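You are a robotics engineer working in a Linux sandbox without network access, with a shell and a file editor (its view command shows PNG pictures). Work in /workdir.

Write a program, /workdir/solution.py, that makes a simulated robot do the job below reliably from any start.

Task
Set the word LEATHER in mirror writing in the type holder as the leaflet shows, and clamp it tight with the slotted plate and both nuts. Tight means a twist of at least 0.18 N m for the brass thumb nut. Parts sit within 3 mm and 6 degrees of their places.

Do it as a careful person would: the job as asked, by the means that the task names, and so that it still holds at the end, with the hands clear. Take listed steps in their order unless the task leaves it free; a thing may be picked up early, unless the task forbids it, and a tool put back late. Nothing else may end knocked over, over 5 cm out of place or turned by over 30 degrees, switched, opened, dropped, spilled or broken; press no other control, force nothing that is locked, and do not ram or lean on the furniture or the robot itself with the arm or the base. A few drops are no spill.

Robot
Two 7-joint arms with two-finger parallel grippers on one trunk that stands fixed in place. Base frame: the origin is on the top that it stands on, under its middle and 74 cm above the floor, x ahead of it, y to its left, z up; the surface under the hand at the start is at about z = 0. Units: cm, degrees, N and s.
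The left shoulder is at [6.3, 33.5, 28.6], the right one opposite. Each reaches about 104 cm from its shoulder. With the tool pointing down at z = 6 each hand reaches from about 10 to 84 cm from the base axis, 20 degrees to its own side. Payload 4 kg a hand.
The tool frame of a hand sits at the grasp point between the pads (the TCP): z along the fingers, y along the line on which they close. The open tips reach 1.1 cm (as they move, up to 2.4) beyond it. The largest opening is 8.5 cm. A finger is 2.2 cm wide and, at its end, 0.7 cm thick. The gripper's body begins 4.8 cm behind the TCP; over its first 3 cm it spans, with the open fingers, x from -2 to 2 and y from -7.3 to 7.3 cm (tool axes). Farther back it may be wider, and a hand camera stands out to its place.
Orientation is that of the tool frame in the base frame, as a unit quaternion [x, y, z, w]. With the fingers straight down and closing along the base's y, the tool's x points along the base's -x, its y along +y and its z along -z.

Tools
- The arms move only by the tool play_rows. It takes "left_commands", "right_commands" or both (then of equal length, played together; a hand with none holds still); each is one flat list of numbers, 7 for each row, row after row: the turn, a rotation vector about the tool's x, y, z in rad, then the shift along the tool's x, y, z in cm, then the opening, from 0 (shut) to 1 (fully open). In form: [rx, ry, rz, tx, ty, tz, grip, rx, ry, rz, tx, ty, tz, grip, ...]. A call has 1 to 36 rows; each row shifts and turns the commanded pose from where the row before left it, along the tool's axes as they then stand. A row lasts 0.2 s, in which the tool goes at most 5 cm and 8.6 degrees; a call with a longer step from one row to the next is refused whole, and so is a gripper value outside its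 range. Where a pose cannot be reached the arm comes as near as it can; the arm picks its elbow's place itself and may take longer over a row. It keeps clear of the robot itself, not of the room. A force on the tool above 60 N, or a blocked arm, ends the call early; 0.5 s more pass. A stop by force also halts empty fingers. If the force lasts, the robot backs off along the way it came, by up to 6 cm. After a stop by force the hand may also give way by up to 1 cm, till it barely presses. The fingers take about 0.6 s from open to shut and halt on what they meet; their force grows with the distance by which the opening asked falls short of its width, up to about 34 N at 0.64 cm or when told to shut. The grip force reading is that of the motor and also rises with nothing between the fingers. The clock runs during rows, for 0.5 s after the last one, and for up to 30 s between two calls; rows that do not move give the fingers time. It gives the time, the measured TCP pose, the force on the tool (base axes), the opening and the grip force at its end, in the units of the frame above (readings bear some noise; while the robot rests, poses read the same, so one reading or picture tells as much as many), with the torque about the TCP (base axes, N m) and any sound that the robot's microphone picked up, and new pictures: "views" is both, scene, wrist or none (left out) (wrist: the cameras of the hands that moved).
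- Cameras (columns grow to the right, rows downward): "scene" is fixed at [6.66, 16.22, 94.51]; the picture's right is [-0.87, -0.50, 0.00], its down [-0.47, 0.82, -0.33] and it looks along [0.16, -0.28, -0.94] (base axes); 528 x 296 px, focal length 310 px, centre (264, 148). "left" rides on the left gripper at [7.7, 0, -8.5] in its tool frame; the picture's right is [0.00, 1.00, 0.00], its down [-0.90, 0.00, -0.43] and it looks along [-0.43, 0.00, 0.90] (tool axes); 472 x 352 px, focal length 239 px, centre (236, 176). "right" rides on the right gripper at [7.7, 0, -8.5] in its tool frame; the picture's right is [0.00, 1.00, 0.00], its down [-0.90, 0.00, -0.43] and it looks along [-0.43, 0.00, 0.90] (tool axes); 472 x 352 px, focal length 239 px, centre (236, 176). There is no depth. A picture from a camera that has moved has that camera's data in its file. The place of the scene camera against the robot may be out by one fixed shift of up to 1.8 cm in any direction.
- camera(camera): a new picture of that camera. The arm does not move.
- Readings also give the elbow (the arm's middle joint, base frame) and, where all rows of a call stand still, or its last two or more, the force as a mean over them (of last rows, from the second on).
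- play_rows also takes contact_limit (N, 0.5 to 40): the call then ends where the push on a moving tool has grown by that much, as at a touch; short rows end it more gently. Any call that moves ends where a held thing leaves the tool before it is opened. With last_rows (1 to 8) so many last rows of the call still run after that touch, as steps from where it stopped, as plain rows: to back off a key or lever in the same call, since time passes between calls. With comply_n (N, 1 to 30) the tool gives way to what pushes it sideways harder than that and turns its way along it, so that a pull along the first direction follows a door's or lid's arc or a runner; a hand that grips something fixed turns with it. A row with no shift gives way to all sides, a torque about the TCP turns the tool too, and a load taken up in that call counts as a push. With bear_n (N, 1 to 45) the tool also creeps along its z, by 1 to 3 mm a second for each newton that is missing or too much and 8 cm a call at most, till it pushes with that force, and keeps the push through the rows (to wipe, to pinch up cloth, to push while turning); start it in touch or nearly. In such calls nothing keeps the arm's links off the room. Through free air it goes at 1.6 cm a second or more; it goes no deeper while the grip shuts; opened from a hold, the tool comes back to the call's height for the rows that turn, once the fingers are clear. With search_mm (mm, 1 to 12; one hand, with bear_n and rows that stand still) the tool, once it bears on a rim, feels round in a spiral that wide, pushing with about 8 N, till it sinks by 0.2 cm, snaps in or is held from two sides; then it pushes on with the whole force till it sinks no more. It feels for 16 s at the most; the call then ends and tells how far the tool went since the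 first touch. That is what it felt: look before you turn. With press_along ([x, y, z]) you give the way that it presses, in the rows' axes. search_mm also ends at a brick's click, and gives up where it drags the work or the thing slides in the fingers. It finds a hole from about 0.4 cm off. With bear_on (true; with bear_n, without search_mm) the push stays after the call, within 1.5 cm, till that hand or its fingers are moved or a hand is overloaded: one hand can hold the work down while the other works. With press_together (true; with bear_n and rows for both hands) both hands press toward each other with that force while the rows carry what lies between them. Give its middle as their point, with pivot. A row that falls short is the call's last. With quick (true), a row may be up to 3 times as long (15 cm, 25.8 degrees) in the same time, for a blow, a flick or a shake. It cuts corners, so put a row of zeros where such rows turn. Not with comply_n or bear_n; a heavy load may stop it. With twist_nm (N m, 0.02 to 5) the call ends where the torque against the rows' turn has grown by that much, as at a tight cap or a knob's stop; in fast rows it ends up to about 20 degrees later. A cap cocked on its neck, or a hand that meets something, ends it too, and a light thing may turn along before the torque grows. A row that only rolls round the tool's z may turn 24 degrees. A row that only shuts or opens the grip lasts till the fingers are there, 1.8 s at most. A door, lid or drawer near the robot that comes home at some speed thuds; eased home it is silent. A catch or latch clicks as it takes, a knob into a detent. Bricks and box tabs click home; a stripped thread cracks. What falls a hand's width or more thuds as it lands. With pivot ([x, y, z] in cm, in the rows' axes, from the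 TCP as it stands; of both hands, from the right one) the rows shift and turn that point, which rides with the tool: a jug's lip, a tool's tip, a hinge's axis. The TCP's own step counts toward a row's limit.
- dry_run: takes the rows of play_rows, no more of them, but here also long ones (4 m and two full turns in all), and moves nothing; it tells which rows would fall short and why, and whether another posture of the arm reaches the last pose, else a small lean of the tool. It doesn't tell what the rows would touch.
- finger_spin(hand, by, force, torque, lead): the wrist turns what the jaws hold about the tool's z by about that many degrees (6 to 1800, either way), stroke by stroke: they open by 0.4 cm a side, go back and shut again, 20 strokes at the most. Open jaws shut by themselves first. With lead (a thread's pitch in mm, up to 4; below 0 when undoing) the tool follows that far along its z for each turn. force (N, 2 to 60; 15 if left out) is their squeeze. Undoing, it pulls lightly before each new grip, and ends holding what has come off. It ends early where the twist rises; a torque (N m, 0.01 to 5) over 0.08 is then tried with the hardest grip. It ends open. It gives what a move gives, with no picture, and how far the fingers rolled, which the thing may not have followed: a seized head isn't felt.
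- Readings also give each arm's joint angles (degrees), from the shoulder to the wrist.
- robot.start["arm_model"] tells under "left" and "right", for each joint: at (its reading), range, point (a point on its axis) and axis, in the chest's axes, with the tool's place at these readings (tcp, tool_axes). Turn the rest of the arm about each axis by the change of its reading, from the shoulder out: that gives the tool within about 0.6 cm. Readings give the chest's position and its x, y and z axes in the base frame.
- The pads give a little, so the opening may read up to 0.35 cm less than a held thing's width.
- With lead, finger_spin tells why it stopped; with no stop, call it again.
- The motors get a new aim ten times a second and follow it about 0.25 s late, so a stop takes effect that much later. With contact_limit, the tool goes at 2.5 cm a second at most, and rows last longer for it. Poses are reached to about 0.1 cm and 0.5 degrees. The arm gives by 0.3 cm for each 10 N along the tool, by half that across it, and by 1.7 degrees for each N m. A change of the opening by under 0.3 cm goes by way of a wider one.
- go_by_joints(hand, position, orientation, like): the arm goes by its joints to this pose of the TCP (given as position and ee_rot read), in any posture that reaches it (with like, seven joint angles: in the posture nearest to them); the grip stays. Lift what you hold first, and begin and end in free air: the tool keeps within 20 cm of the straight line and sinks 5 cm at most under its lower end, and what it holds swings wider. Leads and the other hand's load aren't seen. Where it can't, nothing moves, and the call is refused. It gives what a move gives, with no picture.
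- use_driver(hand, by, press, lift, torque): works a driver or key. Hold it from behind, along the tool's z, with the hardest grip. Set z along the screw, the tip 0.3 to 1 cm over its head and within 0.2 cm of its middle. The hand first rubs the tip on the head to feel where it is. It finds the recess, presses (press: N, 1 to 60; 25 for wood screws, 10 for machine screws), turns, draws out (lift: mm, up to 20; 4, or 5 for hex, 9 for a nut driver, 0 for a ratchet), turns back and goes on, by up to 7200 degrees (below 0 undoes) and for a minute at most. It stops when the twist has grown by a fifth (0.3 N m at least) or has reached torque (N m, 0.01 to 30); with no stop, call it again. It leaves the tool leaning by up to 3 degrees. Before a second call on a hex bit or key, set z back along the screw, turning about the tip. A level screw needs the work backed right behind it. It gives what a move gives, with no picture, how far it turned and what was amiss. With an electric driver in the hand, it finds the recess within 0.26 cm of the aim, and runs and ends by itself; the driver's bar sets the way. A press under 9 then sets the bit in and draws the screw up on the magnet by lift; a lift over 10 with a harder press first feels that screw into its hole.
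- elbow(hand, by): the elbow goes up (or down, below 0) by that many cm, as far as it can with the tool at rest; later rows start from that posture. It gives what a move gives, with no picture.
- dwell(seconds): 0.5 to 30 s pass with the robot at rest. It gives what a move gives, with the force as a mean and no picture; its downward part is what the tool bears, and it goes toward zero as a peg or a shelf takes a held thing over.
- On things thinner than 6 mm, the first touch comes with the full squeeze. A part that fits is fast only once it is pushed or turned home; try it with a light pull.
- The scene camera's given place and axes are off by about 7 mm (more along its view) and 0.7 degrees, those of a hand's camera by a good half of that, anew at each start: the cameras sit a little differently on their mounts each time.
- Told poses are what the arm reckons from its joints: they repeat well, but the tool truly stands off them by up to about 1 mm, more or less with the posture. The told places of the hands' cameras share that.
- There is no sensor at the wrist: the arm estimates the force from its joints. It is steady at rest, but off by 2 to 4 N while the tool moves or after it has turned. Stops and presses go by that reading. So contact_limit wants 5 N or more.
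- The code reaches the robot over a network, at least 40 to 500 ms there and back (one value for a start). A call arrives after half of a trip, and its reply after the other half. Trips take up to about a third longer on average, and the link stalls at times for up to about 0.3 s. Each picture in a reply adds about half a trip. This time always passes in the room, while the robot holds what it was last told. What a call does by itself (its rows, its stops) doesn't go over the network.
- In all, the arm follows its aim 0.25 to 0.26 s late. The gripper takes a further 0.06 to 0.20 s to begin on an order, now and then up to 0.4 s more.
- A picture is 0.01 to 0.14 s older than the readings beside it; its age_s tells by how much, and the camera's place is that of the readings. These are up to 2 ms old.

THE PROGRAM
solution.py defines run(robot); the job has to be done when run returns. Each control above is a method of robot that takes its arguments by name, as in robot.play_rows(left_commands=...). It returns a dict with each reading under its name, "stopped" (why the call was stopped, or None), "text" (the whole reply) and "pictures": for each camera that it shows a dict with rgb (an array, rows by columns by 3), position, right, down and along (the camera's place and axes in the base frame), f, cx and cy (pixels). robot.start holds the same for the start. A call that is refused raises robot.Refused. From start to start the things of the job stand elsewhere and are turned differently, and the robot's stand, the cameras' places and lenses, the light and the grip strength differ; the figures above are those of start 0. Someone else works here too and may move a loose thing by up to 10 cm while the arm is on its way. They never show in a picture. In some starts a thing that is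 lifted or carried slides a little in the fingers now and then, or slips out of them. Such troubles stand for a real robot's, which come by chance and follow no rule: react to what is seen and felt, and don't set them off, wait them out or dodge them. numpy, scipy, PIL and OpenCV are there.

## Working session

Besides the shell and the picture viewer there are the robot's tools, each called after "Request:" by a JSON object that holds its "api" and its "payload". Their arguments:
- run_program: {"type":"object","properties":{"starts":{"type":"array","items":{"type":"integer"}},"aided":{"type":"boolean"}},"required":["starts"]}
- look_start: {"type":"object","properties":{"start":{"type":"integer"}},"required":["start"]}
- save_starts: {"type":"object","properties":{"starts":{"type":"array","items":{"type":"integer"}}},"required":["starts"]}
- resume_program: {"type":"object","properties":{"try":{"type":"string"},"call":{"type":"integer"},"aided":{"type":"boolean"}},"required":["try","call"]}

Start 0 reads:
time: 0.0
left_position: [54.27, -2.44, 29.33]
left_ee_rot: [0.0, 1.0, 0.0, 0.0]
left_force: [0.0, 0.0, 0.0]
left_torque: [0.0, 0.0, 0.0]
left_grip_width: 8.51
left_grasp_force: 0.0
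left_joint angles: [32.8, 43.0, -8.8, 46.0, 6.0, 91.4, 140.8]
left_elbow: [30.3, 17.91, 59.4]
right_position: [31.64, -33.4, 29.7]
right_ee_rot: [0.0, 1.0, 0.001, 0.001]
right_force: [0.0, 0.0, 0.0]
right_torque: [0.0, 0.0, 0.0]
right_grip_width: 8.51
right_grasp_force: 0.0
right_joint angles: [-100.7, -29.7, -62.8, 112.6, -26.4, 82.8, -135.1]
right_elbow: [9.11, -11.9, 64.89]
chest position: [0.01, 0.03, 28.57]
chest axes: [[1.0, 0.0, 0.0], [0.0, 1.0, 0.0], [0.0, 0.0, 1.0]]
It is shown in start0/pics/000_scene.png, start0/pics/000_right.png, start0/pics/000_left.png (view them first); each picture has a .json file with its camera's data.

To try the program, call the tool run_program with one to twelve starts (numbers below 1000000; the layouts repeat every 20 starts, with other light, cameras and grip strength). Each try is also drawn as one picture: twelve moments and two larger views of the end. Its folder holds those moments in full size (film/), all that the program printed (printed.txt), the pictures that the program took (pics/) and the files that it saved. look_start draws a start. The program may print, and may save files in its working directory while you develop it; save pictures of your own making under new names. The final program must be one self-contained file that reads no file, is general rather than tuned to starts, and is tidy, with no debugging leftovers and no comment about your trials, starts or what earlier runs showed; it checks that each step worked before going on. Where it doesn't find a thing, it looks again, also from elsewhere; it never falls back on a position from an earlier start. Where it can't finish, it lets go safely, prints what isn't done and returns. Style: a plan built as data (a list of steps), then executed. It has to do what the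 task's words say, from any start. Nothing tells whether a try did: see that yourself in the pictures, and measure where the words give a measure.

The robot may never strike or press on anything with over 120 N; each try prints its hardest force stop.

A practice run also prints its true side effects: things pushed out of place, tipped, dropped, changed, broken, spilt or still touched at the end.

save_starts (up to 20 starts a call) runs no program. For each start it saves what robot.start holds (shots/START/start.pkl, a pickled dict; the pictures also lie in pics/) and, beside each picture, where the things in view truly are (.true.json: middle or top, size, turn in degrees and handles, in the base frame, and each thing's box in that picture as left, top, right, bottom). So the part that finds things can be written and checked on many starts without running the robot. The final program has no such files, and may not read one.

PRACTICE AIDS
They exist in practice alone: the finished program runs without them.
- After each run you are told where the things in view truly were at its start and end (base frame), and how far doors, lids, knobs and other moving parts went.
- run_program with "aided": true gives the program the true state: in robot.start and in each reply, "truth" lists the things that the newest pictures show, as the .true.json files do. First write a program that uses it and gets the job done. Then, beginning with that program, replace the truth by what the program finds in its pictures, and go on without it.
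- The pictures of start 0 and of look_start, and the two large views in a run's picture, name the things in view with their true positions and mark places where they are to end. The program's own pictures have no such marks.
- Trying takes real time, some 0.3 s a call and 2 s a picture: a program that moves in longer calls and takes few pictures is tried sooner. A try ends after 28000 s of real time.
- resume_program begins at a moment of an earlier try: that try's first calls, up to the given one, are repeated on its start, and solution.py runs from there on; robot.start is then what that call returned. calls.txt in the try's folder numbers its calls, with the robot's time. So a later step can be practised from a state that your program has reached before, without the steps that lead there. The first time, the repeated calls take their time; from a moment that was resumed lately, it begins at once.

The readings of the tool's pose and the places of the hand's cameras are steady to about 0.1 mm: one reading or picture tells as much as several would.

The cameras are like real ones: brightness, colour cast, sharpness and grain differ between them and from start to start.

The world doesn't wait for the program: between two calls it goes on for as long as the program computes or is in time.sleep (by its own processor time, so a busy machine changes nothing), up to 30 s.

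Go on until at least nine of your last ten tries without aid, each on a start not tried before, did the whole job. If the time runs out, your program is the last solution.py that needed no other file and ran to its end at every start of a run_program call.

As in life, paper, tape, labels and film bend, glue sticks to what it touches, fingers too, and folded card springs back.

```bash
cd /workdir && ls -laR . | head -50 && cat start0/pics/*.json | head -150; nproc; free -g; python3 -c "import cv2, scipy, numpy; print(cv2.__version__, scipy.__version__, numpy.__version__)"
```

```text
.:
total 16
drwxr-xr-x  4 agent agent 4096 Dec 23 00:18 .
drwxr-xr-x 22 root  root  4096 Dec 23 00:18 ..
drwxr-xr-x  2 agent agent 4096 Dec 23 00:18 pics
drwxr-xr-x  3 agent agent 4096 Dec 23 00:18 start0

./pics:
total 8
drwxr-xr-x 2 agent agent 4096 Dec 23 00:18 .
drwxr-xr-x 4 agent agent 4096 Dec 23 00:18 ..

./start0:
total 12
drwxr-xr-x 3 agent agent 4096 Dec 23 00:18 .
drwxr-xr-x 4 agent agent 4096 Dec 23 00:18 ..
drwxr-xr-x 2 agent agent 4096 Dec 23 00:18 pics

./start0/pics:
total 688
drwxr-xr-x 2 agent agent   4096 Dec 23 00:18 .
drwxr-xr-x 3 agent agent   4096 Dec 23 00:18 ..
-rw-r--r-- 1 agent agent    194 Jan  1  1970 000_left.json
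-rw-r--r-- 1 agent agent 224981 Jan  1  1970 000_left.png
-rw-r--r-- 1 agent agent    192 Jan  1  1970 000_right.json
-rw-r--r-- 1 agent agent 209417 Jan  1  1970 000_right.png
-rw-r--r-- 1 agent agent    195 Jan  1  1970 000_scene.json
-rw-r--r-- 1 agent agent 244613 Jan  1  1970 000_scene.png
{"position": [46.56, -2.41, 37.81], "right": [0.0005, 1.0, -0.0002], "down": [0.9029, -0.0003, 0.4297], "along": [0.4297, -0.0003, -0.9029], "f": 239.0, "cx": 236.0, "cy": 176.0, "age_s": 0.055}{"position": [24.03, -33.48, 38.14], "right": [0.0004, 1.0, 0.0016], "down": [0.9023, -0.001, 0.4311], "along": [0.4311, 0.0013, -0.9023], "f": 239.0, "cx": 236.0, "cy": 176.0, "age_s": 0.055}{"position": [6.66, 16.22, 94.51], "right": [-0.8683, -0.4961, 0.0], "down": [-0.4687, 0.8203, -0.3278], "along": [0.1626, -0.2846, -0.9447], "f": 310.0, "cx": 264.0, "cy": 148.0, "age_s": 0.023}2
               total        used        free      shared  buff/cache   available
Mem:               3           0           3           0           0           3
Swap:              0           0           0
4.12.0 1.16.1 2.3.5
```

View /workdir/start0/pics/000_scene.png

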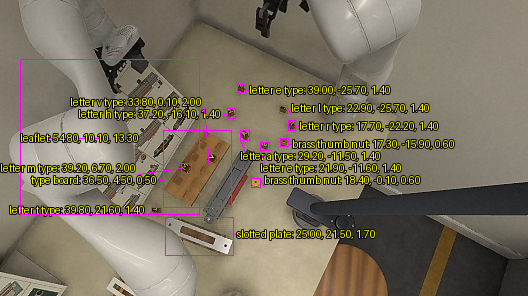

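View /workdir/start0/pics/000_right.png

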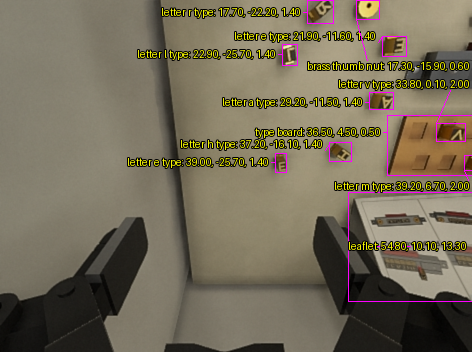

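View /workdir/start0/pics/000_left.png

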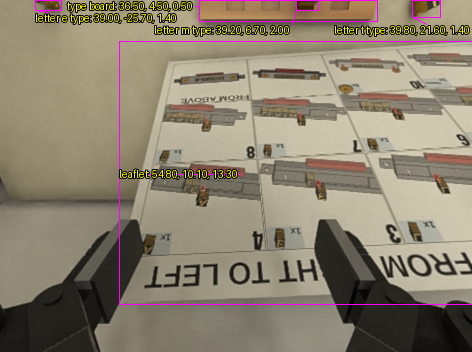

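Request:
{"api": "save_starts", "payload": {"starts": [0,1,2,3,4,5,6,7,8,9,10,11,12,13,14,15,16,17,18,19]}}

```text
shots/0: start.pkl, pics/000_scene.true.json, pics/000_right.true.json, pics/000_left.true.json
shots/1: start.pkl, pics/000_scene.true.json, pics/000_right.true.json, pics/000_left.true.json
shots/2: start.pkl, pics/000_scene.true.json, pics/000_right.true.json, pics/000_left.true.json
shots/3: start.pkl, pics/000_scene.true.json, pics/000_right.true.json, pics/000_left.true.json
shots/4: start.pkl, pics/000_scene.true.json, pics/000_right.true.json, pics/000_left.true.json
shots/5: start.pkl, pics/000_scene.true.json, pics/000_right.true.json, pics/000_left.true.json
shots/6: start.pkl, pics/000_scene.true.json, pics/000_right.true.json, pics/000_left.true.json
shots/7: start.pkl, pics/000_scene.true.json, pics/000_right.true.json, pics/000_left.true.json
shots/8: start.pkl, pics/000_scene.true.json, pics/000_right.true.json, pics/000_left.true.json
shots/9: start.pkl, pics/000_scene.true.json, pics/000_right.true.json, pics/000_left.true.json
shots/10: start.pkl, pics/000_scene.true.json, pics/000_right.true.json, pics/000_left.true.json
shots/11: start.pkl, pics/000_scene.true.json, pics/000_right.true.json, pics/000_left.true.json
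shots/12: start.pkl, pics/000_scene.true.json, pics/000_right.true.json, pics/000_left.true.json
shots/13: start.pkl, pics/000_scene.true.json, pics/000_right.true.json, pics/000_left.true.json
shots/14: start.pkl, pics/000_scene.true.json, pics/000_right.true.json, pics/000_left.true.json
shots/15: start.pkl, pics/000_scene.true.json, pics/000_right.true.json, pics/000_left.true.json
shots/16: start.pkl, pics/000_scene.true.json, pics/000_right.true.json, pics/000_left.true.json
shots/17: start.pkl, pics/000_scene.true.json, pics/000_right.true.json, pics/000_left.true.json
shots/18: start.pkl, pics/000_scene.true.json, pics/000_right.true.json, pics/000_left.true.json
shots/19: start.pkl, pics/000_scene.true.json, pics/000_right.true.json, pics/000_left.true.json
```

Request:
{"api": "look_start", "payload": {"start": 1}}

```text
time: 0.0
left_position: [45.19, 8.48, 32.36]
left_ee_rot: [0.0, 1.0, 0.0, 0.0]
left_force: [0.0, 0.0, 0.0]
left_torque: [0.0, 0.0, 0.0]
left_grip_width: 8.53
left_grasp_force: 0.1
left_joint angles: [17.7, 22.7, -21.9, 76.6, 8.4, 82.2, 140.8]
left_elbow: [21.41, 28.7, 67.49]
right_position: [43.65, -32.43, 28.33]
right_ee_rot: [-0.002, 1.0, 0.0, 0.001]
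right_force: [0.0, 0.0, 0.0]
right_torque: [0.0, 0.0, 0.0]
right_grip_width: 8.53
right_grasp_force: 0.0
right_joint angles: [-127.7, -46.7, -76.0, 97.3, -45.2, 94.9, -127.2]
right_elbow: [24.19, -7.79, 57.01]
chest position: [0.01, -0.01, 28.59]
chest axes: [[1.0, 0.0004, 0.0], [-0.0004, 1.0, 0.0], [0.0, 0.0, 1.0]]
pictures: runs/002_start1/pics/000_scene.png, runs/002_start1/pics/000_right.png, runs/002_start1/pics/000_left.png
```

```bash
cd /workdir && ls -R shots/0; for f in shots/0/pics/*.true.json; do echo $f; cat $f; echo; done; python3 -c "
import pickle
d=pickle.load(open('shots/0/start.pkl','rb'))
for k,v in d.items():
    if k=='pictures':
        for c,p in v.items(): print(c,{a:(b.shape if a=='rgb' else b) for a,b in p.items()})
    else: print(k,repr(v))
"
```

```text
shots/0:
pics
start.pkl

shots/0/pics:
000_left.json
000_left.png
000_left.true.json
000_right.json
000_right.png
000_right.true.json
000_scene.json
000_scene.png
000_scene.true.json
shots/0/pics/000_left.true.json
{"time_s": 0.0, "things": [{"name": "letter l type", "centre": [22.9, -25.7, 1.4], "size": [1.2, 2.4, 2.8], "yaw": -76.0, "tilt": 0, "foot_top_z": [0.0, 2.8]}, {"name": "letter e type", "centre": [39.0, -25.7, 1.4], "size": [1.3, 2.4, 2.8], "yaw": -81.0, "tilt": 0, "foot_top_z": [0.0, 2.8], "box": [35, 0, 61, 10]}, {"name": "letter a type", "centre": [29.2, -11.5, 1.4], "size": [1.7, 2.4, 2.8], "yaw": -95.0, "tilt": 0, "foot_top_z": [0.0, 2.8]}, {"name": "letter t type", "centre": [39.8, 21.6, 1.4], "size": [1.4, 2.4, 2.8], "yaw": 116.0, "tilt": 0, "foot_top_z": [0.0, 2.8], "box": [412, 0, 440, 17]}, {"name": "letter h type", "centre": [37.2, -16.1, 1.4], "size": [1.6, 2.4, 2.8], "yaw": -32.0, "tilt": 0, "foot_top_z": [0.0, 2.8]}, {"name": "letter e type", "centre": [21.9, -11.6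, 1.4], "size": [1.3, 2.4, 2.8], "yaw": 95.0, "tilt": 0, "foot_top_z": [0.0, 2.8]}, {"name": "letter r type", "centre": [17.7, -22.2, 1.4], "size": [1.5, 2.4, 2.8], "yaw": -138.0, "tilt": 0, "foot_top_z": [0.0, 2.8]}, {"name": "slotted plate", "centre": [25.0, 21.5, 1.7], "size": [20.0, 4.0, 0.5], "yaw": 10.0, "tilt": 0, "foot_top_z": [1.4, 1.9]}, {"name": "brass thumb nut", "centre": [17.3, -15.9, 0.6], "size": [2.6, 2.6, 1.1], "yaw": 64.0, "tilt": 0, "foot_top_z": [0.0, 1.1]}, {"name": "brass thumb nut", "centre": [18.4, -0.1, 0.6], "size": [2.6, 2.6, 1.1], "yaw": 171.0, "tilt": 0, "foot_top_z": [0.0, 1.1]}, {"name": "leaflet", "centre": [54.8, 10.1, 13.3], "size": [42.0, 19.3, 26.5], "yaw": -87.0, "tilt": 0, "foot_top_z": [0.0, 26.5], "box": [119, 41, 472, 304]}, {"name": "letter m type", "centre": [39.2, 6.7, 2.0], "size": [2.0, 2.4, 2.8], "yaw": -90.0, "tilt": 0, "foot_top_z": [0.6, 3.4], "box": [296, 0, 318, 10]}, {"name": "letter v type", "centre": [33.8, 0.1, 2.0], "size": [1.8, 2.4, 2.8], "yaw": -90.0, "tilt": 0, "foot_top_z": [0.6, 3.4]}, {"name": "type board", "centre": [36.5, 4.5, 0.5], "size": [22.4, 10.0, 1.0], "yaw": -90.0, "tilt": 0, "foot_top_z": [0.0, 1.0], "box": [199, 0, 377, 21]}]}
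shots/0/pics/000_right.true.json
{"time_s": 0.0, "things": [{"name": "letter l type", "centre": [22.9, -25.7, 1.4], "size": [1.2, 2.4, 2.8], "yaw": -76.0, "tilt": 0, "foot_top_z": [0.0, 2.8], "box": [282, 44, 297, 65]}, {"name": "letter e type", "centre": [39.0, -25.7, 1.4], "size": [1.3, 2.4, 2.8], "yaw": -81.0, "tilt": 0, "foot_top_z": [0.0, 2.8], "box": [275, 153, 286, 172]}, {"name": "letter a type", "centre": [29.2, -11.5, 1.4], "size": [1.7, 2.4, 2.8], "yaw": -95.0, "tilt": 0, "foot_top_z": [0.0, 2.8], "box": [369, 92, 393, 109]}, {"name": "letter t type", "centre": [39.8, 21.6, 1.4], "size": [1.4, 2.4, 2.8], "yaw": 116.0, "tilt": 0, "foot_top_z": [0.0, 2.8]}, {"name": "letter h type", "centre": [37.2, -16.1, 1.4], "size": [1.6, 2.4, 2.8], "yaw": -32.0, "tilt": 0, "foot_top_z": [0.0, 2.8], "box": [329, 142, 351, 161]}, {"name": "letter e type", "centre": [21.9, -11.6, 1.4], "size": [1.3, 2.4, 2.8], "yaw": 95.0, "tilt": 0, "foot_top_z": [0.0, 2.8], "box": [382, 36, 406, 56]}, {"name": "letter r type", "centre": [17.7, -22.2, 1.4], "size": [1.5, 2.4, 2.8], "yaw": -138.0, "tilt": 0, "foot_top_z": [0.0, 2.8], "box": [307, 0, 333, 23]}, {"name": "slotted plate", "centre": [25.0, 21.5, 1.7], "size": [20.0, 4.0, 0.5], "yaw": 10.0, "tilt": 0, "foot_top_z": [1.4, 1.9]}, {"name": "brass thumb nut", "centre": [17.3, -15.9, 0.6], "size": [2.6, 2.6, 1.1], "yaw": 64.0, "tilt": 0, "foot_top_z": [0.0, 1.1], "box": [356, 0, 379, 19]}, {"name": "brass thumb nut", "centre": [18.4, -0.1, 0.6], "size": [2.6, 2.6, 1.1], "yaw": 171.0, "tilt": 0, "foot_top_z": [0.0, 1.1]}, {"name": "leaflet", "centre": [54.8, 10.1, 13.3], "size": [42.0, 19.3, 26.5], "yaw": -87.0, "tilt": 0, "foot_top_z": [0.0, 26.5], "box": [348, 192, 472, 301]}, {"name": "letter m type", "centre": [39.2, 6.7, 2.0], "size":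 [2.0, 2.4, 2.8], "yaw": -90.0, "tilt": 0, "foot_top_z": [0.6, 3.4], "box": [464, 155, 472, 170]}, {"name": "letter v type", "centre": [33.8, 0.1, 2.0], "size": [1.8, 2.4, 2.8], "yaw": -90.0, "tilt": 0, "foot_top_z": [0.6, 3.4], "box": [436, 123, 465, 141]}, {"name": "type board", "centre": [36.5, 4.5, 0.5], "size": [22.4, 10.0, 1.0], "yaw": -90.0, "tilt": 0, "foot_top_z": [0.0, 1.0], "box": [387, 115, 472, 175]}]}
shots/0/pics/000_scene.true.json
{"time_s": 0.0, "things": [{"name": "letter l type", "centre": [22.9, -25.7, 1.4], "size": [1.2, 2.4, 2.8], "yaw": -76.0, "tilt": 0, "foot_top_z": [0.0, 2.8], "box": [279, 105, 287, 113]}, {"name": "letter e type", "centre": [39.0, -25.7, 1.4], "size": [1.3, 2.4, 2.8], "yaw": -81.0, "tilt": 0, "foot_top_z": [0.0, 2.8], "box": [237, 84, 245, 92]}, {"name": "letter a type", "centre": [29.2, -11.5, 1.4], "size": [1.7, 2.4, 2.8], "yaw": -95.0, "tilt": 0, "foot_top_z": [0.0, 2.8], "box": [240, 130, 249, 140]}, {"name": "letter t type", "centre": [39.8, 21.6, 1.4], "size": [1.4, 2.4, 2.8], "yaw": 116.0, "tilt": 0, "foot_top_z": [0.0, 2.8], "box": [151, 207, 161, 213]}, {"name": "letter h type", "centre": [37.2, -16.1, 1.4], "size": [1.6, 2.4, 2.8], "yaw": -32.0, "tilt": 0, "foot_top_z": [0.0, 2.8], "box": [227, 108, 235, 118]}, {"name": "letter e type", "centre": [21.9, -11.6, 1.4], "size": [1.3, 2.4, 2.8], "yaw": 95.0, "tilt": 0, "foot_top_z": [0.0, 2.8], "box": [260, 142, 269, 150]}, {"name": "letter r type", "centre": [17.7, -22.2, 1.4], "size": [1.5, 2.4, 2.8], "yaw": -138.0, "tilt": 0, "foot_top_z": [0.0, 2.8], "box": [288, 120, 295, 130]}, {"name": "slotted plate", "centre": [25.0, 21.5, 1.7], "size": [20.0, 4.0, 0.5], "yaw": 10.0, "tilt": 0, "foot_top_z": [1.4, 1.9], "box": [165, 217, 233, 255]}, {"name": "brass thumb nut", "centre":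 [17.3, -15.9, 0.6], "size": [2.6, 2.6, 1.1], "yaw": 64.0, "tilt": 0, "foot_top_z": [0.0, 1.1], "box": [280, 138, 288, 146]}, {"name": "brass thumb nut", "centre": [18.4, -0.1, 0.6], "size": [2.6, 2.6, 1.1], "yaw": 171.0, "tilt": 0, "foot_top_z": [0.0, 1.1], "box": [251, 178, 260, 187]}, {"name": "leaflet", "centre": [54.8, 10.1, 13.3], "size": [42.0, 19.3, 26.5], "yaw": -87.0, "tilt": 0, "foot_top_z": [0.0, 26.5], "box": [20, 59, 199, 214]}, {"name": "letter m type", "centre": [39.2, 6.7, 2.0], "size": [2.0, 2.4, 2.8], "yaw": -90.0, "tilt": 0, "foot_top_z": [0.6, 3.4], "box": [181, 163, 191, 173]}, {"name": "letter v type", "centre": [33.8, 0.1, 2.0], "size": [1.8, 2.4, 2.8], "yaw": -90.0, "tilt": 0, "foot_top_z": [0.6, 3.4], "box": [208, 153, 217, 163]}, {"name": "type board", "centre": [36.5, 4.5, 0.5], "size": [22.4, 10.0, 1.0], "yaw": -90.0, "tilt": 0, "foot_top_z": [0.0, 1.0], "box": [163, 130, 231, 207]}]}
stopped None
text 'time: 0.0\nleft_position: [54.27, -2.44, 29.33]\nleft_ee_rot: [0.0, 1.0, 0.0, 0.0]\nleft_force: [0.0, 0.0, 0.0]\nleft_torque: [0.0, 0.0, 0.0]\nleft_grip_width: 8.51\nleft_grasp_force: 0.0\nleft_joint angles: [32.8, 43.0, -8.8, 46.0, 6.0, 91.4, 140.8]\nleft_elbow: [30.3, 17.91, 59.4]\nright_position: [31.64, -33.4, 29.7]\nright_ee_rot: [0.0, 1.0, 0.001, 0.001]\nright_force: [0.0, 0.0, 0.0]\nright_torque: [0.0, 0.0, 0.0]\nright_grip_width: 8.51\nright_grasp_force: 0.0\nright_joint angles: [-100.7, -29.7, -62.8, 112.6, -26.4, 82.8, -135.1]\nright_elbow: [9.11, -11.9, 64.89]\nchest position: [0.01, 0.03, 28.57]\nchest axes: [[1.0, 0.0, 0.0], [0.0, 1.0, 0.0], [0.0, 0.0, 1.0]]'
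time 0.0
left_position [54.27, -2.44, 29.33]
left_ee_rot [0.0, 1.0, 0.0, 0.0]
left_force [0.0, 0.0, 0.0]
left_torque [0.0, 0.0, 0.0]
left_grip_width 8.51
left_grasp_force 0.0
left_joint angles [32.8, 43.0, -8.8, 46.0, 6.0, 91.4, 140.8]
left_elbow [30.3, 17.91, 59.4]
right_position [31.64, -33.4, 29.7]
right_ee_rot [0.0, 1.0, 0.001, 0.001]
right_force [0.0, 0.0, 0.0]
right_torque [0.0, 0.0, 0.0]
right_grip_width 8.51
right_grasp_force 0.0
right_joint angles [-100.7, -29.7, -62.8, 112.6, -26.4, 82.8, -135.1]
right_elbow [9.11, -11.9, 64.89]
chest position [0.01, 0.03, 28.57]
chest axes [[1.0, 0.0, 0.0], [0.0, 1.0, 0.0], [0.0, 0.0, 1.0]]
scene {'position': array([ 6.66, 16.22, 94.51]), 'right': array([-0.8683, -0.4961,  0.    ]), 'down': array([-0.4687,  0.8203, -0.3278]), 'along': array([ 0.1626, -0.2846, -0.9447]), 'f': 310.0, 'cx': 264.0, 'cy': 148.0, 'age_s': 0.023, 'rgb': (296, 528, 3)}
right {'position': array([ 24.03, -33.48,  38.14]), 'right': array([4.0e-04, 1.0e+00, 1.6e-03]), 'down': array([ 0.9023, -0.001 ,  0.4311]), 'along': array([ 0.4311,  0.0013, -0.9023]), 'f': 239.0, 'cx': 236.0, 'cy': 176.0, 'age_s': 0.055, 'rgb': (352, 472, 3)}
left {'position': array([46.56, -2.41, 37.81]), 'right': array([ 5.e-04,  1.e+00, -2.e-04]), 'down': array([ 9.029e-01, -3.000e-04,  4.297e-01]), 'along': array([ 4.297e-01, -3.000e-04, -9.029e-01]), 'f': 239.0, 'cx': 236.0, 'cy': 176.0, 'age_s': 0.055, 'rgb': (352, 472, 3)}
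arm_model {'left': {'at': [32.83, 42.98, -8.83, 45.97, 6.0, 91.37, 140.83], 'range': [[-175.0, 175.0], [-126.0, 126.0], [-175.0, 175.0], [2.0, 145.0], [-175.0, 175.0], [-117.0, 117.0], [-175.0, 175.0]], 'point': [[6.0, 33.0, -12.83], [6.29, 33.45, 0.0], [18.69, 26.21, 15.39], [30.34, 17.94, 30.85], [46.09, 4.29, 31.42], [54.29, -2.41, 31.67], [54.28, -2.43, 14.93]], 'axis': [[0.0, 0.0, -1.0], [0.5422, 0.8402, 0.0], [0.5729, -0.3697, 0.7315], [0.6301, 0.7694, -0.1046], [0.775, -0.6315, 0.024], [0.6317, 0.7753, -0.0002], [-0.0001, -0.0001, -1.0]], 'slides': [False, False, False, False, False, False, False], 'tcp': [54.28, -2.43, 0.72], 'tool_axes': [[-1.0, 0.0001, 0.0001], [0.0001, 1.0, -0.0001], [-0.0001, -0.0001, -1.0]]}, 'right': {'at': [-100.71, -29.65, -62.77, 112.62, -26.44, 82.82, -135.11], 'range': [[-175.0, 175.0], [-126.0, 126.0], [-175.0, 175.0], [2.0, 145.0], [-175.0, 175.0], [-117.0, 117.0], [-175.0, 175.0]], 'point': [[6.0, -33.0, -12.83], [5.47, -32.9, 0.0], [6.78, -22.55, 18.29], [9.09, -11.9, 36.29], [24.12, -26.06, 33.4], [31.58, -33.46, 32.07], [31.62, -33.42, 15.33]], 'axis': [[0.0, 0.0, 1.0], [0.9826, -0.1858, 0.0], [-0.0919, -0.4862, -0.869], [0.5931, 0.6743, -0.4399], [-0.703, 0.7001, 0.1252], [0.7058, 0.7084, 0.0021], [-0.0014, -0.0016, 1.0]], 'slides': [False, False, False, False, False, False, False], 'tcp': [31.64, -33.4, 1.12], 'tool_axes': [[-1.0, 0.0002, -0.0014], [0.0002, 1.0, 0.0016], [0.0014, 0.0016, -1.0]]}}
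```

View /workdir/runs/002_start1/pics/000_scene.png

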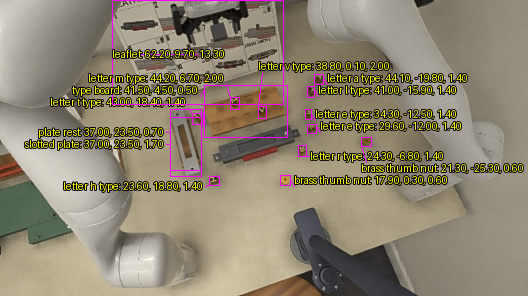

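```bash
cd /workdir && mkdir -p dev && cat > dev/mont.py <<'E'
import pickle,cv2,numpy as np,json
ims=[]
for s in range(20):
    d=pickle.load(open(f'shots/{s}/start.pkl','rb'))
    p=d['pictures']['scene']
    im=p['rgb'][:,:,::-1].copy()
    print(s,p['position'],p['along'],p['f'],im.shape,d['pictures']['left']['f'],d['pictures']['left']['rgb'].shape,d['left_position'],d['right_position'],d['chest position'])
    im=cv2.resize(im,(528,296))
    cv2.putText(im,str(s),(5,20),0,.7,(0,255,0),2)
    ims.append(im)
for k in range(2):
    sub=ims[k*10:k*10+10]+[ims[0]*0]*2
    cv2.imwrite(f'dev/m{k}.png',np.vstack([np.hstack(sub[i*3:i*3+3]) for i in range(4)]))
for s in range(20):
    T={}
    for c in('scene','left','right'):
        for t in json.load(open(f'shots/{s}/pics/000_{c}.true.json'))['things']:
            T[(t['name'],tuple(t['centre']))]=t
    print(s,'; '.join(f"{t['name'].replace('letter ','').replace(' type','')} {t['centre']} {t['yaw']:.0f}/{t['tilt']}" for t in T.values()))
E
python3 dev/mont.py
```

```text
0 [ 6.66 16.22 94.51] [ 0.1626 -0.2846 -0.9447] 310.0 (296, 528, 3) 239.0 (352, 472, 3) [54.27, -2.44, 29.33] [31.64, -33.4, 29.7] [0.01, 0.03, 28.57]
1 [-2.86 14.12 94.91] [ 0.3185 -0.103  -0.9423] 344.2 (296, 528, 3) 239.0 (352, 472, 3) [45.19, 8.48, 32.36] [43.65, -32.43, 28.33] [0.01, -0.01, 28.59]
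2 [10.54 19.97 99.49] [ 0.1499 -0.0951 -0.9841] 301.9 (296, 528, 3) 239.0 (352, 472, 3) [52.32, 28.19, 28.06] [44.06, -13.24, 26.56] [0.01, 0.01, 28.58]
3 [11.9   9.16 97.45] [ 0.1617 -0.1242 -0.979 ] 314.8 (296, 528, 3) 239.0 (352, 472, 3) [43.41, 15.2, 34.77] [41.41, -19.99, 34.27] [0.02, -0.01, 28.59]
4 [-17.87 -11.3  129.07] [ 0.326   0.0671 -0.943 ] 406.6 (296, 528, 3) 239.0 (352, 472, 3) [36.42, 9.37, 35.28] [45.85, -29.17, 27.3] [0.01, -0.01, 28.57]
5 [-23.21  43.03  65.69] [ 0.5144 -0.5814 -0.6304] 381.4 (296, 528, 3) 239.0 (352, 472, 3) [45.89, 2.29, 35.95] [32.72, -32.25, 26.35] [-0.01, 0.02, 28.59]
6 [ 8.   11.1  94.05] [ 0.2009 -0.1914 -0.9607] 334.5 (296, 528, 3) 239.0 (352, 472, 3) [54.33, -0.22, 30.29] [32.04, -32.98, 25.38] [0.0, 0.02, 28.59]
7 [ -7.98  11.42 102.58] [ 0.3166 -0.1083 -0.9424] 300.8 (296, 528, 3) 239.0 (352, 472, 3) [36.7, 8.26, 34.27] [41.06, -35.59, 31.79] [-0.0, -0.01, 28.59]
8 [-42.39  71.66  80.63] [ 0.5628 -0.6232 -0.543 ] 406.6 (296, 528, 3) 239.0 (352, 472, 3) [36.84, 7.53, 33.74] [41.02, -35.58, 28.76] [-0.02, 0.0, 28.57]
9 [-2.5   5.56 94.5 ] [ 0.2932 -0.0334 -0.9555] 337.6 (296, 528, 3) 239.0 (352, 472, 3) [41.92, 18.88, 33.42] [39.22, -24.08, 33.36] [-0.0, 0.01, 28.56]
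10 [ 10.38  15.9  102.82] [ 0.1663 -0.1532 -0.9741] 338.6 (296, 528, 3) 239.0 (352, 472, 3) [40.24, 48.13, 30.39] [37.44, 3.54, 32.25] [0.02, -0.02, 28.57]
11 [ -9.93  -7.79 128.76] [ 0.2843  0.1    -0.9535] 406.6 (296, 528, 3) 239.0 (352, 472, 3) [42.81, 16.82, 25.31] [42.32, -18.07, 29.54] [-0.01, 0.01, 28.56]
12 [ 4.37 16.58 96.54] [ 0.2763 -0.0222 -0.9608] 268.5 (296, 528, 3) 239.0 (352, 472, 3) [43.5, 32.6, 35.56] [43.77, -14.28, 28.87] [-0.0, -0.01, 28.58]
13 [ 5.1  12.03 96.08] [ 0.2291 -0.2266 -0.9466] 325.3 (296, 528, 3) 239.0 (352, 472, 3) [43.55, 14.72, 25.85] [45.25, -30.07, 25.05] [0.01, 0.01, 28.56]
14 [  2.8  -12.01  94.49] [ 0.3017  0.1517 -0.9413] 327.7 (296, 528, 3) 239.0 (352, 472, 3) [42.03, 18.76, 34.51] [40.52, -21.87, 29.76] [-0.02, 0.01, 28.59]
15 [-11.47  19.26 126.51] [ 0.3403 -0.189  -0.9211] 406.6 (296, 528, 3) 239.0 (352, 472, 3) [53.64, 8.72, 27.62] [40.8, -35.89, 33.98] [-0.01, -0.01, 28.58]
16 [11.06  2.75 97.76] [ 0.1629 -0.0125 -0.9866] 365.5 (296, 528, 3) 239.0 (352, 472, 3) [42.59, 17.29, 31.72] [42.39, -17.66, 28.11] [0.0, -0.01, 28.57]
17 [-7.25  7.57 95.03] [ 0.3495 -0.1437 -0.9259] 346.8 (296, 528, 3) 239.0 (352, 472, 3) [46.0, -1.15, 35.97] [30.43, -34.53, 28.17] [0.0, -0.01, 28.57]
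18 [-52.51  83.11  88.11] [ 0.5348 -0.634  -0.5585] 406.6 (296, 528, 3) 239.0 (352, 472, 3) [54.1, 5.06, 32.37] [55.51, -35.75, 26.32] [0.0, -0.0, 28.57]
19 [ 7.27 11.66 98.63] [ 0.2362 -0.1152 -0.9648] 355.7 (296, 528, 3) 239.0 (352, 472, 3) [46.72, 27.77, 27.91] [44.26, -12.44, 34.24] [-0.0, -0.01, 28.58]
0 l [22.9, -25.7, 1.4] -76/0; e [39.0, -25.7, 1.4] -81/0; a [29.2, -11.5, 1.4] -95/0; t [39.8, 21.6, 1.4] 116/0; h [37.2, -16.1, 1.4] -32/0; e [21.9, -11.6, 1.4] 95/0; r [17.7, -22.2, 1.4] -138/0; slotted plate [25.0, 21.5, 1.7] 10/0; brass thumb nut [17.3, -15.9, 0.6] 64/0; brass thumb nut [18.4, -0.1, 0.6] 171/0; leaflet [54.8, 10.1, 13.3] -87/0; m [39.2, 6.7, 2.0] -90/0; v [33.8, 0.1, 2.0] -90/0; type board [36.5, 4.5, 0.5] -90/0
1 l [41.0, -15.9, 1.4] -82/0; e [34.3, -12.5, 1.4] -105/0; a [44.1, -19.8, 1.4] -39/0; t [43.0, 18.4, 1.4] -54/0; h [23.6, 18.8, 1.4] -2/0; e [29.6, -12.0, 1.4] 1/0; r [24.3, -6.8, 1.4] 86/0; slotted plate [37.0, 23.5, 1.7] 0/0; brass thumb nut [21.3, -25.3, 0.6] 107/0; brass thumb nut [17.9, 0.3, 0.6] -142/0; leaflet [62.2, 9.7, 13.3] -88/0; m [44.2, 6.7, 2.0] -90/0; v [38.8, 0.1, 2.0] -90/0; type board [41.5, 4.5, 0.5] -90/0; plate rest [37.0, 23.5, 0.7] -90/0
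2 l [16.6, 7.5, 1.4] -111/0; e [38.9, -21.5, 1.4] -109/0; a [33.8, -4.6, 1.4] -153/0; t [43.6, -15.6, 1.4] -136/0; h [36.3, 31.6, 1.4] 110/0; e [31.4, -27.2, 1.4] 23/0; r [34.0, 11.2, 1.4] 142/0; slotted plate [33.6, 22.3, 1.7] 0/0; brass thumb nut [30.4, -19.4, 0.6] -50/0; brass thumb nut [21.4, -6.5, 0.6] 132/0; leaflet [59.4, -1.6, 13.3] -92/0; v [38.8, -4.9, 2.0] -90/0; m [44.2, 1.7, 2.0] -90/0; type board [41.5, -0.5, 0.5] -90/0; plate rest [33.6, 22.3, 0.7] -90/0; white stiffener frame [34.0, 38.7, 1.5] 0/0
3 l [28.3, -13.6, 1.4] 95/0; e [23.1, -5.1, 1.4] 87/0; a [49.1, -8.6, 1.4] -174/0; t [37.1, 18.3, 1.4] -108/0; h [48.9, 15.3, 1.4] -5/0; e [33.7, 13.5, 1.4] -3/0; r [18.0, 4.4, 1.4] 16/0; slotted plate [37.2, 25.8, 1.7] -16/0; brass thumb nut [30.6, -19.1, 0.6] -123/0; brass thumb nut [15.1, -7.3, 0.6] 121/0; m [44.2, 6.7, 2.0] -90/0; leaflet [61.8, 2.1, 13.3] -90/0; type board [41.5, 4.5, 0.5] -90/0; plate rest [37.2, 25.8, 0.7] -106/0; v [38.8, 0.1, 2.0] -90/0; white stiffener frame [34.0, 43.7, 1.5] 0/0
4 l [13.9, -6.8, 1.4] 80/0; e [23.2, -2.3, 1.4] 19/0; a [49.3, 2.6, 1.4] -163/0; t [33.3, -29.0, 1.4] 13/0; h [32.8, -23.2, 1.4] -6/0; e [32.9, 8.0, 0.7] 16/90; r [33.9, 24.1, 1.4] 12/0; slotted plate [36.7, 14.2, 1.7] 1/0; brass thumb nut [21.5, -7.9, 0.6] 6/0; brass thumb nut [48.2, -20.7, 0.6] 145/0; v [38.8, -9.9, 2.0] -90/0; leaflet [62.1, -6.6, 13.3] -89/0; plate rest [36.7, 14.2, 0.7] -89/0; type board [41.5, -5.5, 0.5] -90/0; m [44.2, -3.3, 2.0] -90/0; white stiffener frame [34.0, 33.7, 1.5] 0/0
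5 l [29.4, -10.9, 1.4] 133/0; e [41.1, -13.8, 1.4] -118/0; a [30.4, -23.0, 1.4] -171/0; t [38.2, 21.0, 1.4] -126/0; h [36.8, 12.7, 1.4] -16/0; e [35.3, -15.0, 1.4] 46/0; r [16.8, -12.2, 1.4] -18/0; slotted plate [24.7, 18.6, 1.7] 2/0; brass thumb nut [25.3, -19.8, 0.6] -44/0; brass thumb nut [30.9, -29.3, 0.6] -21/0; leaflet [56.9, -0.2, 13.3] -92/0; m [39.2, 1.7, 2.0] -90/0; v [33.8, -4.9, 2.0] -90/0; type board [36.5, -0.5, 0.5] -90/0; plate rest [24.7, 18.6, 0.7] -88/0
6 l [19.5, -8.4, 1.4] 170/0; e [28.6, -25.1, 1.4] 87/0; a [15.7, -1.9, 1.4] -151/0; t [24.8, 28.0, 1.4] 167/0; h [29.9, 5.5, 1.4] -106/0; e [26.5, -18.7, 1.4] 166/0; r [37.0, -26.5, 1.4] 103/0; slotted plate [21.9, 16.7, 1.7] 8/0; brass thumb nut [20.7, -21.3, 0.6] -50/0; brass thumb nut [36.4, -16.5, 0.6] 17/0; leaflet [54.4, -12.7, 13.3] -95/0; m [39.2, 1.7, 2.0] -90/0; type board [36.5, -0.5, 0.5] -90/0; v [33.8, -4.9, 2.0] -90/0
7 l [29.0, -16.5, 1.4] -132/0; e [37.3, 30.7, 1.4] -138/0; a [12.8, 1.7, 1.4] -11/0; t [27.7, -11.8, 1.4] -40/0; h [37.4, -11.8, 1.4] -54/0; e [38.5, 17.8, 1.4] 9/0; r [11.8, 7.4, 1.4] 90/0; slotted plate [25.6, 21.3, 1.7] -10/0; brass thumb nut [12.8, -12.8, 0.6] -8/0; brass thumb nut [3.6, -10.6, 0.6] -4/0; leaflet [50.9, 4.5, 13.3] -90/0; m [34.2, 6.7, 2.0] -90/0; v [28.8, 0.1, 2.0] -90/0; type board [31.5, 4.5, 0.5] -90/0; plate rest [25.6, 21.3, 0.7] -100/0
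8 l [34.2, 6.0, 1.4] 101/0; e [25.9, 19.5, 1.4] 53/0; a [48.1, -9.6, 1.4] -145/0; t [40.3, -23.1, 1.4] 36/0; h [18.5, -13.1, 1.4] -147/0; e [28.7, -12.9, 1.4] -88/0; r [24.5, -15.4, 1.4] 100/0; slotted plate [36.4, 24.8, 1.7] 3/0; brass thumb nut [46.2, -21.1, 0.6] -26/0; brass thumb nut [38.9, -10.3, 0.6] -149/0; m [44.2, 6.7, 2.0] -90/0; v [38.8, 0.1, 2.0] -90/0; type board [41.5, 4.5, 0.5] -90/0; leaflet [60.9, 4.5, 13.3] -90/0; plate rest [36.4, 24.8, 0.7] -87/0
9 l [19.0, 7.4, 1.4] -83/0; e [35.7, 18.2, 1.4] -146/0; a [26.1, -15.0, 1.4] 77/0; t [25.0, 11.6, 1.4] -125/0; h [21.1, -0.9, 1.4] 80/0; e [34.0, -20.3, 1.4] -90/0; r [41.2, -17.3, 1.4] -86/0; slotted plate [27.4, 29.2, 1.7] 33/0; brass thumb nut [15.7, 12.9, 0.6] 117/0; brass thumb nut [37.0, -12.3, 0.6] -80/0; leaflet [60.1, 12.0, 13.3] -86/0; m [44.2, 6.7, 2.0] -90/0; type board [41.5, 4.5, 0.5] -90/0; v [38.8, 0.1, 2.0] -90/0; plate rest [27.4, 29.2, 0.7] -57/0; white stiffener frame [34.0, 43.7, 1.5] 0/0
10 l [39.6, 34.2, 1.4] 92/0; e [38.2, -23.4, 1.4] 133/0; a [21.4, -20.4, 1.4] -86/0; t [18.7, 11.2, 1.4] -91/0; h [35.8, 29.9, 1.4] -25/0; e [35.6, -12.8, 1.4] -55/0; r [26.1, 29.9, 1.4] -156/0; slotted plate [38.9, 22.2, 1.7] -1/0; brass thumb nut [20.8, 0.8, 0.6] 144/0; brass thumb nut [22.3, 5.8, 0.6] -178/0; black zip [34.0, 50.3, 1.7] 0/0; white stiffener frame [34.0, 43.7, 1.5] 0/0; v [38.8, 0.1, 2.0] -90/0; zip rest [34.0, 47.0, 0.7] -90/0; m [44.2, 6.7, 2.0] -90/0; type board [41.5, 4.5, 0.5] -90/0
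11 l [39.9, 6.9, 2.0] -96/0; e [17.5, -8.8, 1.4] 13/0; a [23.5, 3.1, 1.4] 136/0; t [35.9, -8.2, 1.4] 1/0; h [20.9, -1.7, 1.4] 168/0; e [41.0, -14.7, 1.4] -149/0; r [42.0, -19.3, 1.4] -95/0; slotted plate [30.9, 29.1, 1.7] -19/0; brass thumb nut [26.1, -12.6, 0.6] 64/0; brass thumb nut [32.3, -13.9, 0.6] 1/0; m [45.5, 8.3, 2.0] -96/0; type board [42.6, 6.3, 0.5] -96/0; v [39.5, 2.2, 2.0] -96/0; leaflet [60.8, -0.4, 13.3] -88/0; plate rest [30.9, 29.1, 0.7] -109/0; white stiffener frame [34.0, 43.7, 1.5] 0/0
12 l [22.6, 18.9, 1.4] -176/0; e [40.1, 32.1, 1.4] 150/0; a [34.0, -0.1, 1.4] -102/0; t [48.0, 15.0, 1.4] -112/0; h [32.5, 16.4, 1.6] 121/12; e [34.4, 6.2, 1.4] -56/0; r [17.7, 6.7, 1.4] 91/0; slotted plate [35.8, 24.8, 1.7] -11/0; brass thumb nut [28.8, -20.9, 0.6] 86/0; brass thumb nut [14.2, -3.7, 0.6] 147/0; v [38.8, 0.1, 2.0] -90/0; type board [41.5, 4.5, 0.5] -90/0; m [44.2, 6.7, 2.0] -90/0; leaflet [61.4, 7.4, 13.3] -88/0; plate rest [35.8, 24.8, 0.7] -101/0; white stiffener frame [34.0, 43.7, 1.5] 0/0
13 l [34.0, -1.2, 1.4] 156/0; e [46.8, 21.5, 1.4] 57/0; a [22.8, -8.7, 1.4] 166/0; t [32.4, 31.2, 1.4] 169/0; h [27.0, -23.6, 1.4] -15/0; e [38.1, -12.5, 1.4] -152/0; r [22.9, 9.9, 1.4] 91/0; slotted plate [30.7, 21.9, 1.7] 4/0; brass thumb nut [23.4, -1.8, 0.6] -114/0; brass thumb nut [29.0, -13.9, 0.6] -176/0; m [44.2, 6.7, 2.0] -90/0; type board [41.5, 4.5, 0.5] -90/0; v [38.8, 0.1, 2.0] -90/0; plate rest [30.7, 21.9, 0.7] -86/0; leaflet [60.1, -5.5, 13.3] -86/0; white stiffener frame [34.0, 43.7, 1.5] 0/0
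14 l [33.7, 2.2, 1.4] 131/0; e [23.1, -0.4, 1.4] 175/0; a [23.1, 12.8, 1.4] -66/0; t [15.9, 4.7, 1.4] 170/0; h [44.6, -10.4, 1.4] -22/0; e [24.3, -17.9, 1.4] 45/0; r [26.3, -11.8, 1.4] -21/0; slotted plate [38.9, 26.6, 1.7] 2/0; brass thumb nut [30.5, -11.7, 0.6] -99/0; brass thumb nut [40.0, -11.7, 0.6] -158/0; leaflet [61.2, 11.4, 13.3] -91/0; m [44.2, 6.7, 2.0] -90/0; plate rest [38.9, 26.6, 0.7] -88/0; v [38.8, 0.1, 2.0] -90/0; type board [41.5, 4.5, 0.5] -90/0; white stiffener frame [34.0, 43.7, 1.5] 0/0
15 l [22.3, 7.7, 1.4] 15/0; e [42.2, 24.3, 1.4] -66/0; a [34.2, -25.2, 1.4] 29/0; t [34.3, -3.9, 1.4] 152/0; h [25.5, -14.7, 1.4] 57/0; e [42.6, -19.8, 1.4] 153/0; r [38.2, -10.1, 1.4] 180/0; slotted plate [28.2, 24.4, 1.7] -13/0; brass thumb nut [27.3, -20.3, 0.6] -81/0; brass thumb nut [37.8, -19.4, 0.6] 25/0; leaflet [60.2, 0.9, 13.3] -88/0; m [44.2, 6.7, 2.0] -90/0; type board [41.5, 4.5, 0.5] -90/0; v [38.8, 0.1, 2.0] -90/0; plate rest [28.2, 24.4, 0.7] -103/0
16 l [25.0, -23.7, 1.4] -79/0; e [16.3, -0.4, 1.4] 168/0; a [24.0, -2.0, 1.4] -19/0; t [44.2, -22.8, 1.4] 132/0; h [43.2, 29.0, 1.4] 67/0; e [35.9, -19.4, 1.4] 32/0; r [34.6, -13.3, 1.4] 109/0; slotted plate [30.8, 21.0, 1.7] -7/0; brass thumb nut [44.5, -11.4, 0.6] 127/0; brass thumb nut [27.2, -17.4, 0.6] 28/0; leaflet [59.6, 6.2, 13.3] -88/0; m [44.2, 6.7, 2.0] -90/0; v [38.8, 0.1, 2.0] -90/0; plate rest [30.8, 21.0, 0.7] -97/0; type board [41.5, 4.5, 0.5] -90/0; white stiffener frame [34.0, 43.7, 1.5] 0/0
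17 l [13.1, -2.3, 1.4] 32/0; e [32.6, 21.3, 1.4] 63/0; a [20.5, -24.7, 1.4] -135/0; t [7.6, 10.5, 1.4] -11/0; h [40.2, -15.6, 1.4] -17/0; e [28.2, 29.0, 1.4] 119/0; r [33.3, -10.1, 1.4] -127/0; slotted plate [17.4, 22.3, 1.7] 9/0; brass thumb nut [9.0, -14.1, 0.6] -114/0; brass thumb nut [30.2, -14.8, 0.6] 17/0; leaflet [50.9, 9.6, 13.3] -89/0; m [34.2, 6.7, 2.0] -90/0; v [28.8, 0.1, 2.0] -90/0; type board [31.5, 4.5, 0.5] -90/0
18 e [18.1, 35.1, 1.4] -101/0; a [33.8, -11.2, 1.4] -173/0; t [22.0, -14.6, 1.4] 166/0; h [26.1, -17.0, 1.4] 50/0; e [29.6, -12.7, 1.4] 84/0; r [6.6, 7.7, 1.4] -38/0; slotted plate [25.4, 23.4, 1.7] -17/0; leaflet [50.5, 5.6, 13.3] -89/0; type board [31.5, 4.5, 0.5] -90/0; v [28.8, 0.1, 2.0] -90/0
19 l [47.6, 30.8, 1.4] -23/0; e [16.8, 14.5, 1.4] 135/0; a [21.7, 0.6, 1.4] -80/0; t [42.8, -16.5, 1.4] -68/0; h [29.4, -22.1, 1.4] 30/0; e [34.9, 0.3, 1.4] -17/0; r [34.2, 9.9, 1.4] -31/0; slotted plate [35.1, 24.7, 1.7] 4/0; brass thumb nut [40.9, -10.3, 0.6] 128/0; brass thumb nut [36.0, -17.4, 0.6] 31/0; plate rest [35.1, 24.7, 0.7] -86/0; leaflet [60.3, 5.9, 13.3] -91/0; white stiffener frame [34.0, 43.7, 1.5] 0/0; m [44.2, 6.7, 2.0] -90/0; v [38.8, 0.1, 2.0] -90/0; zip rest [34.0, 47.0, 0.7] -90/0
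```

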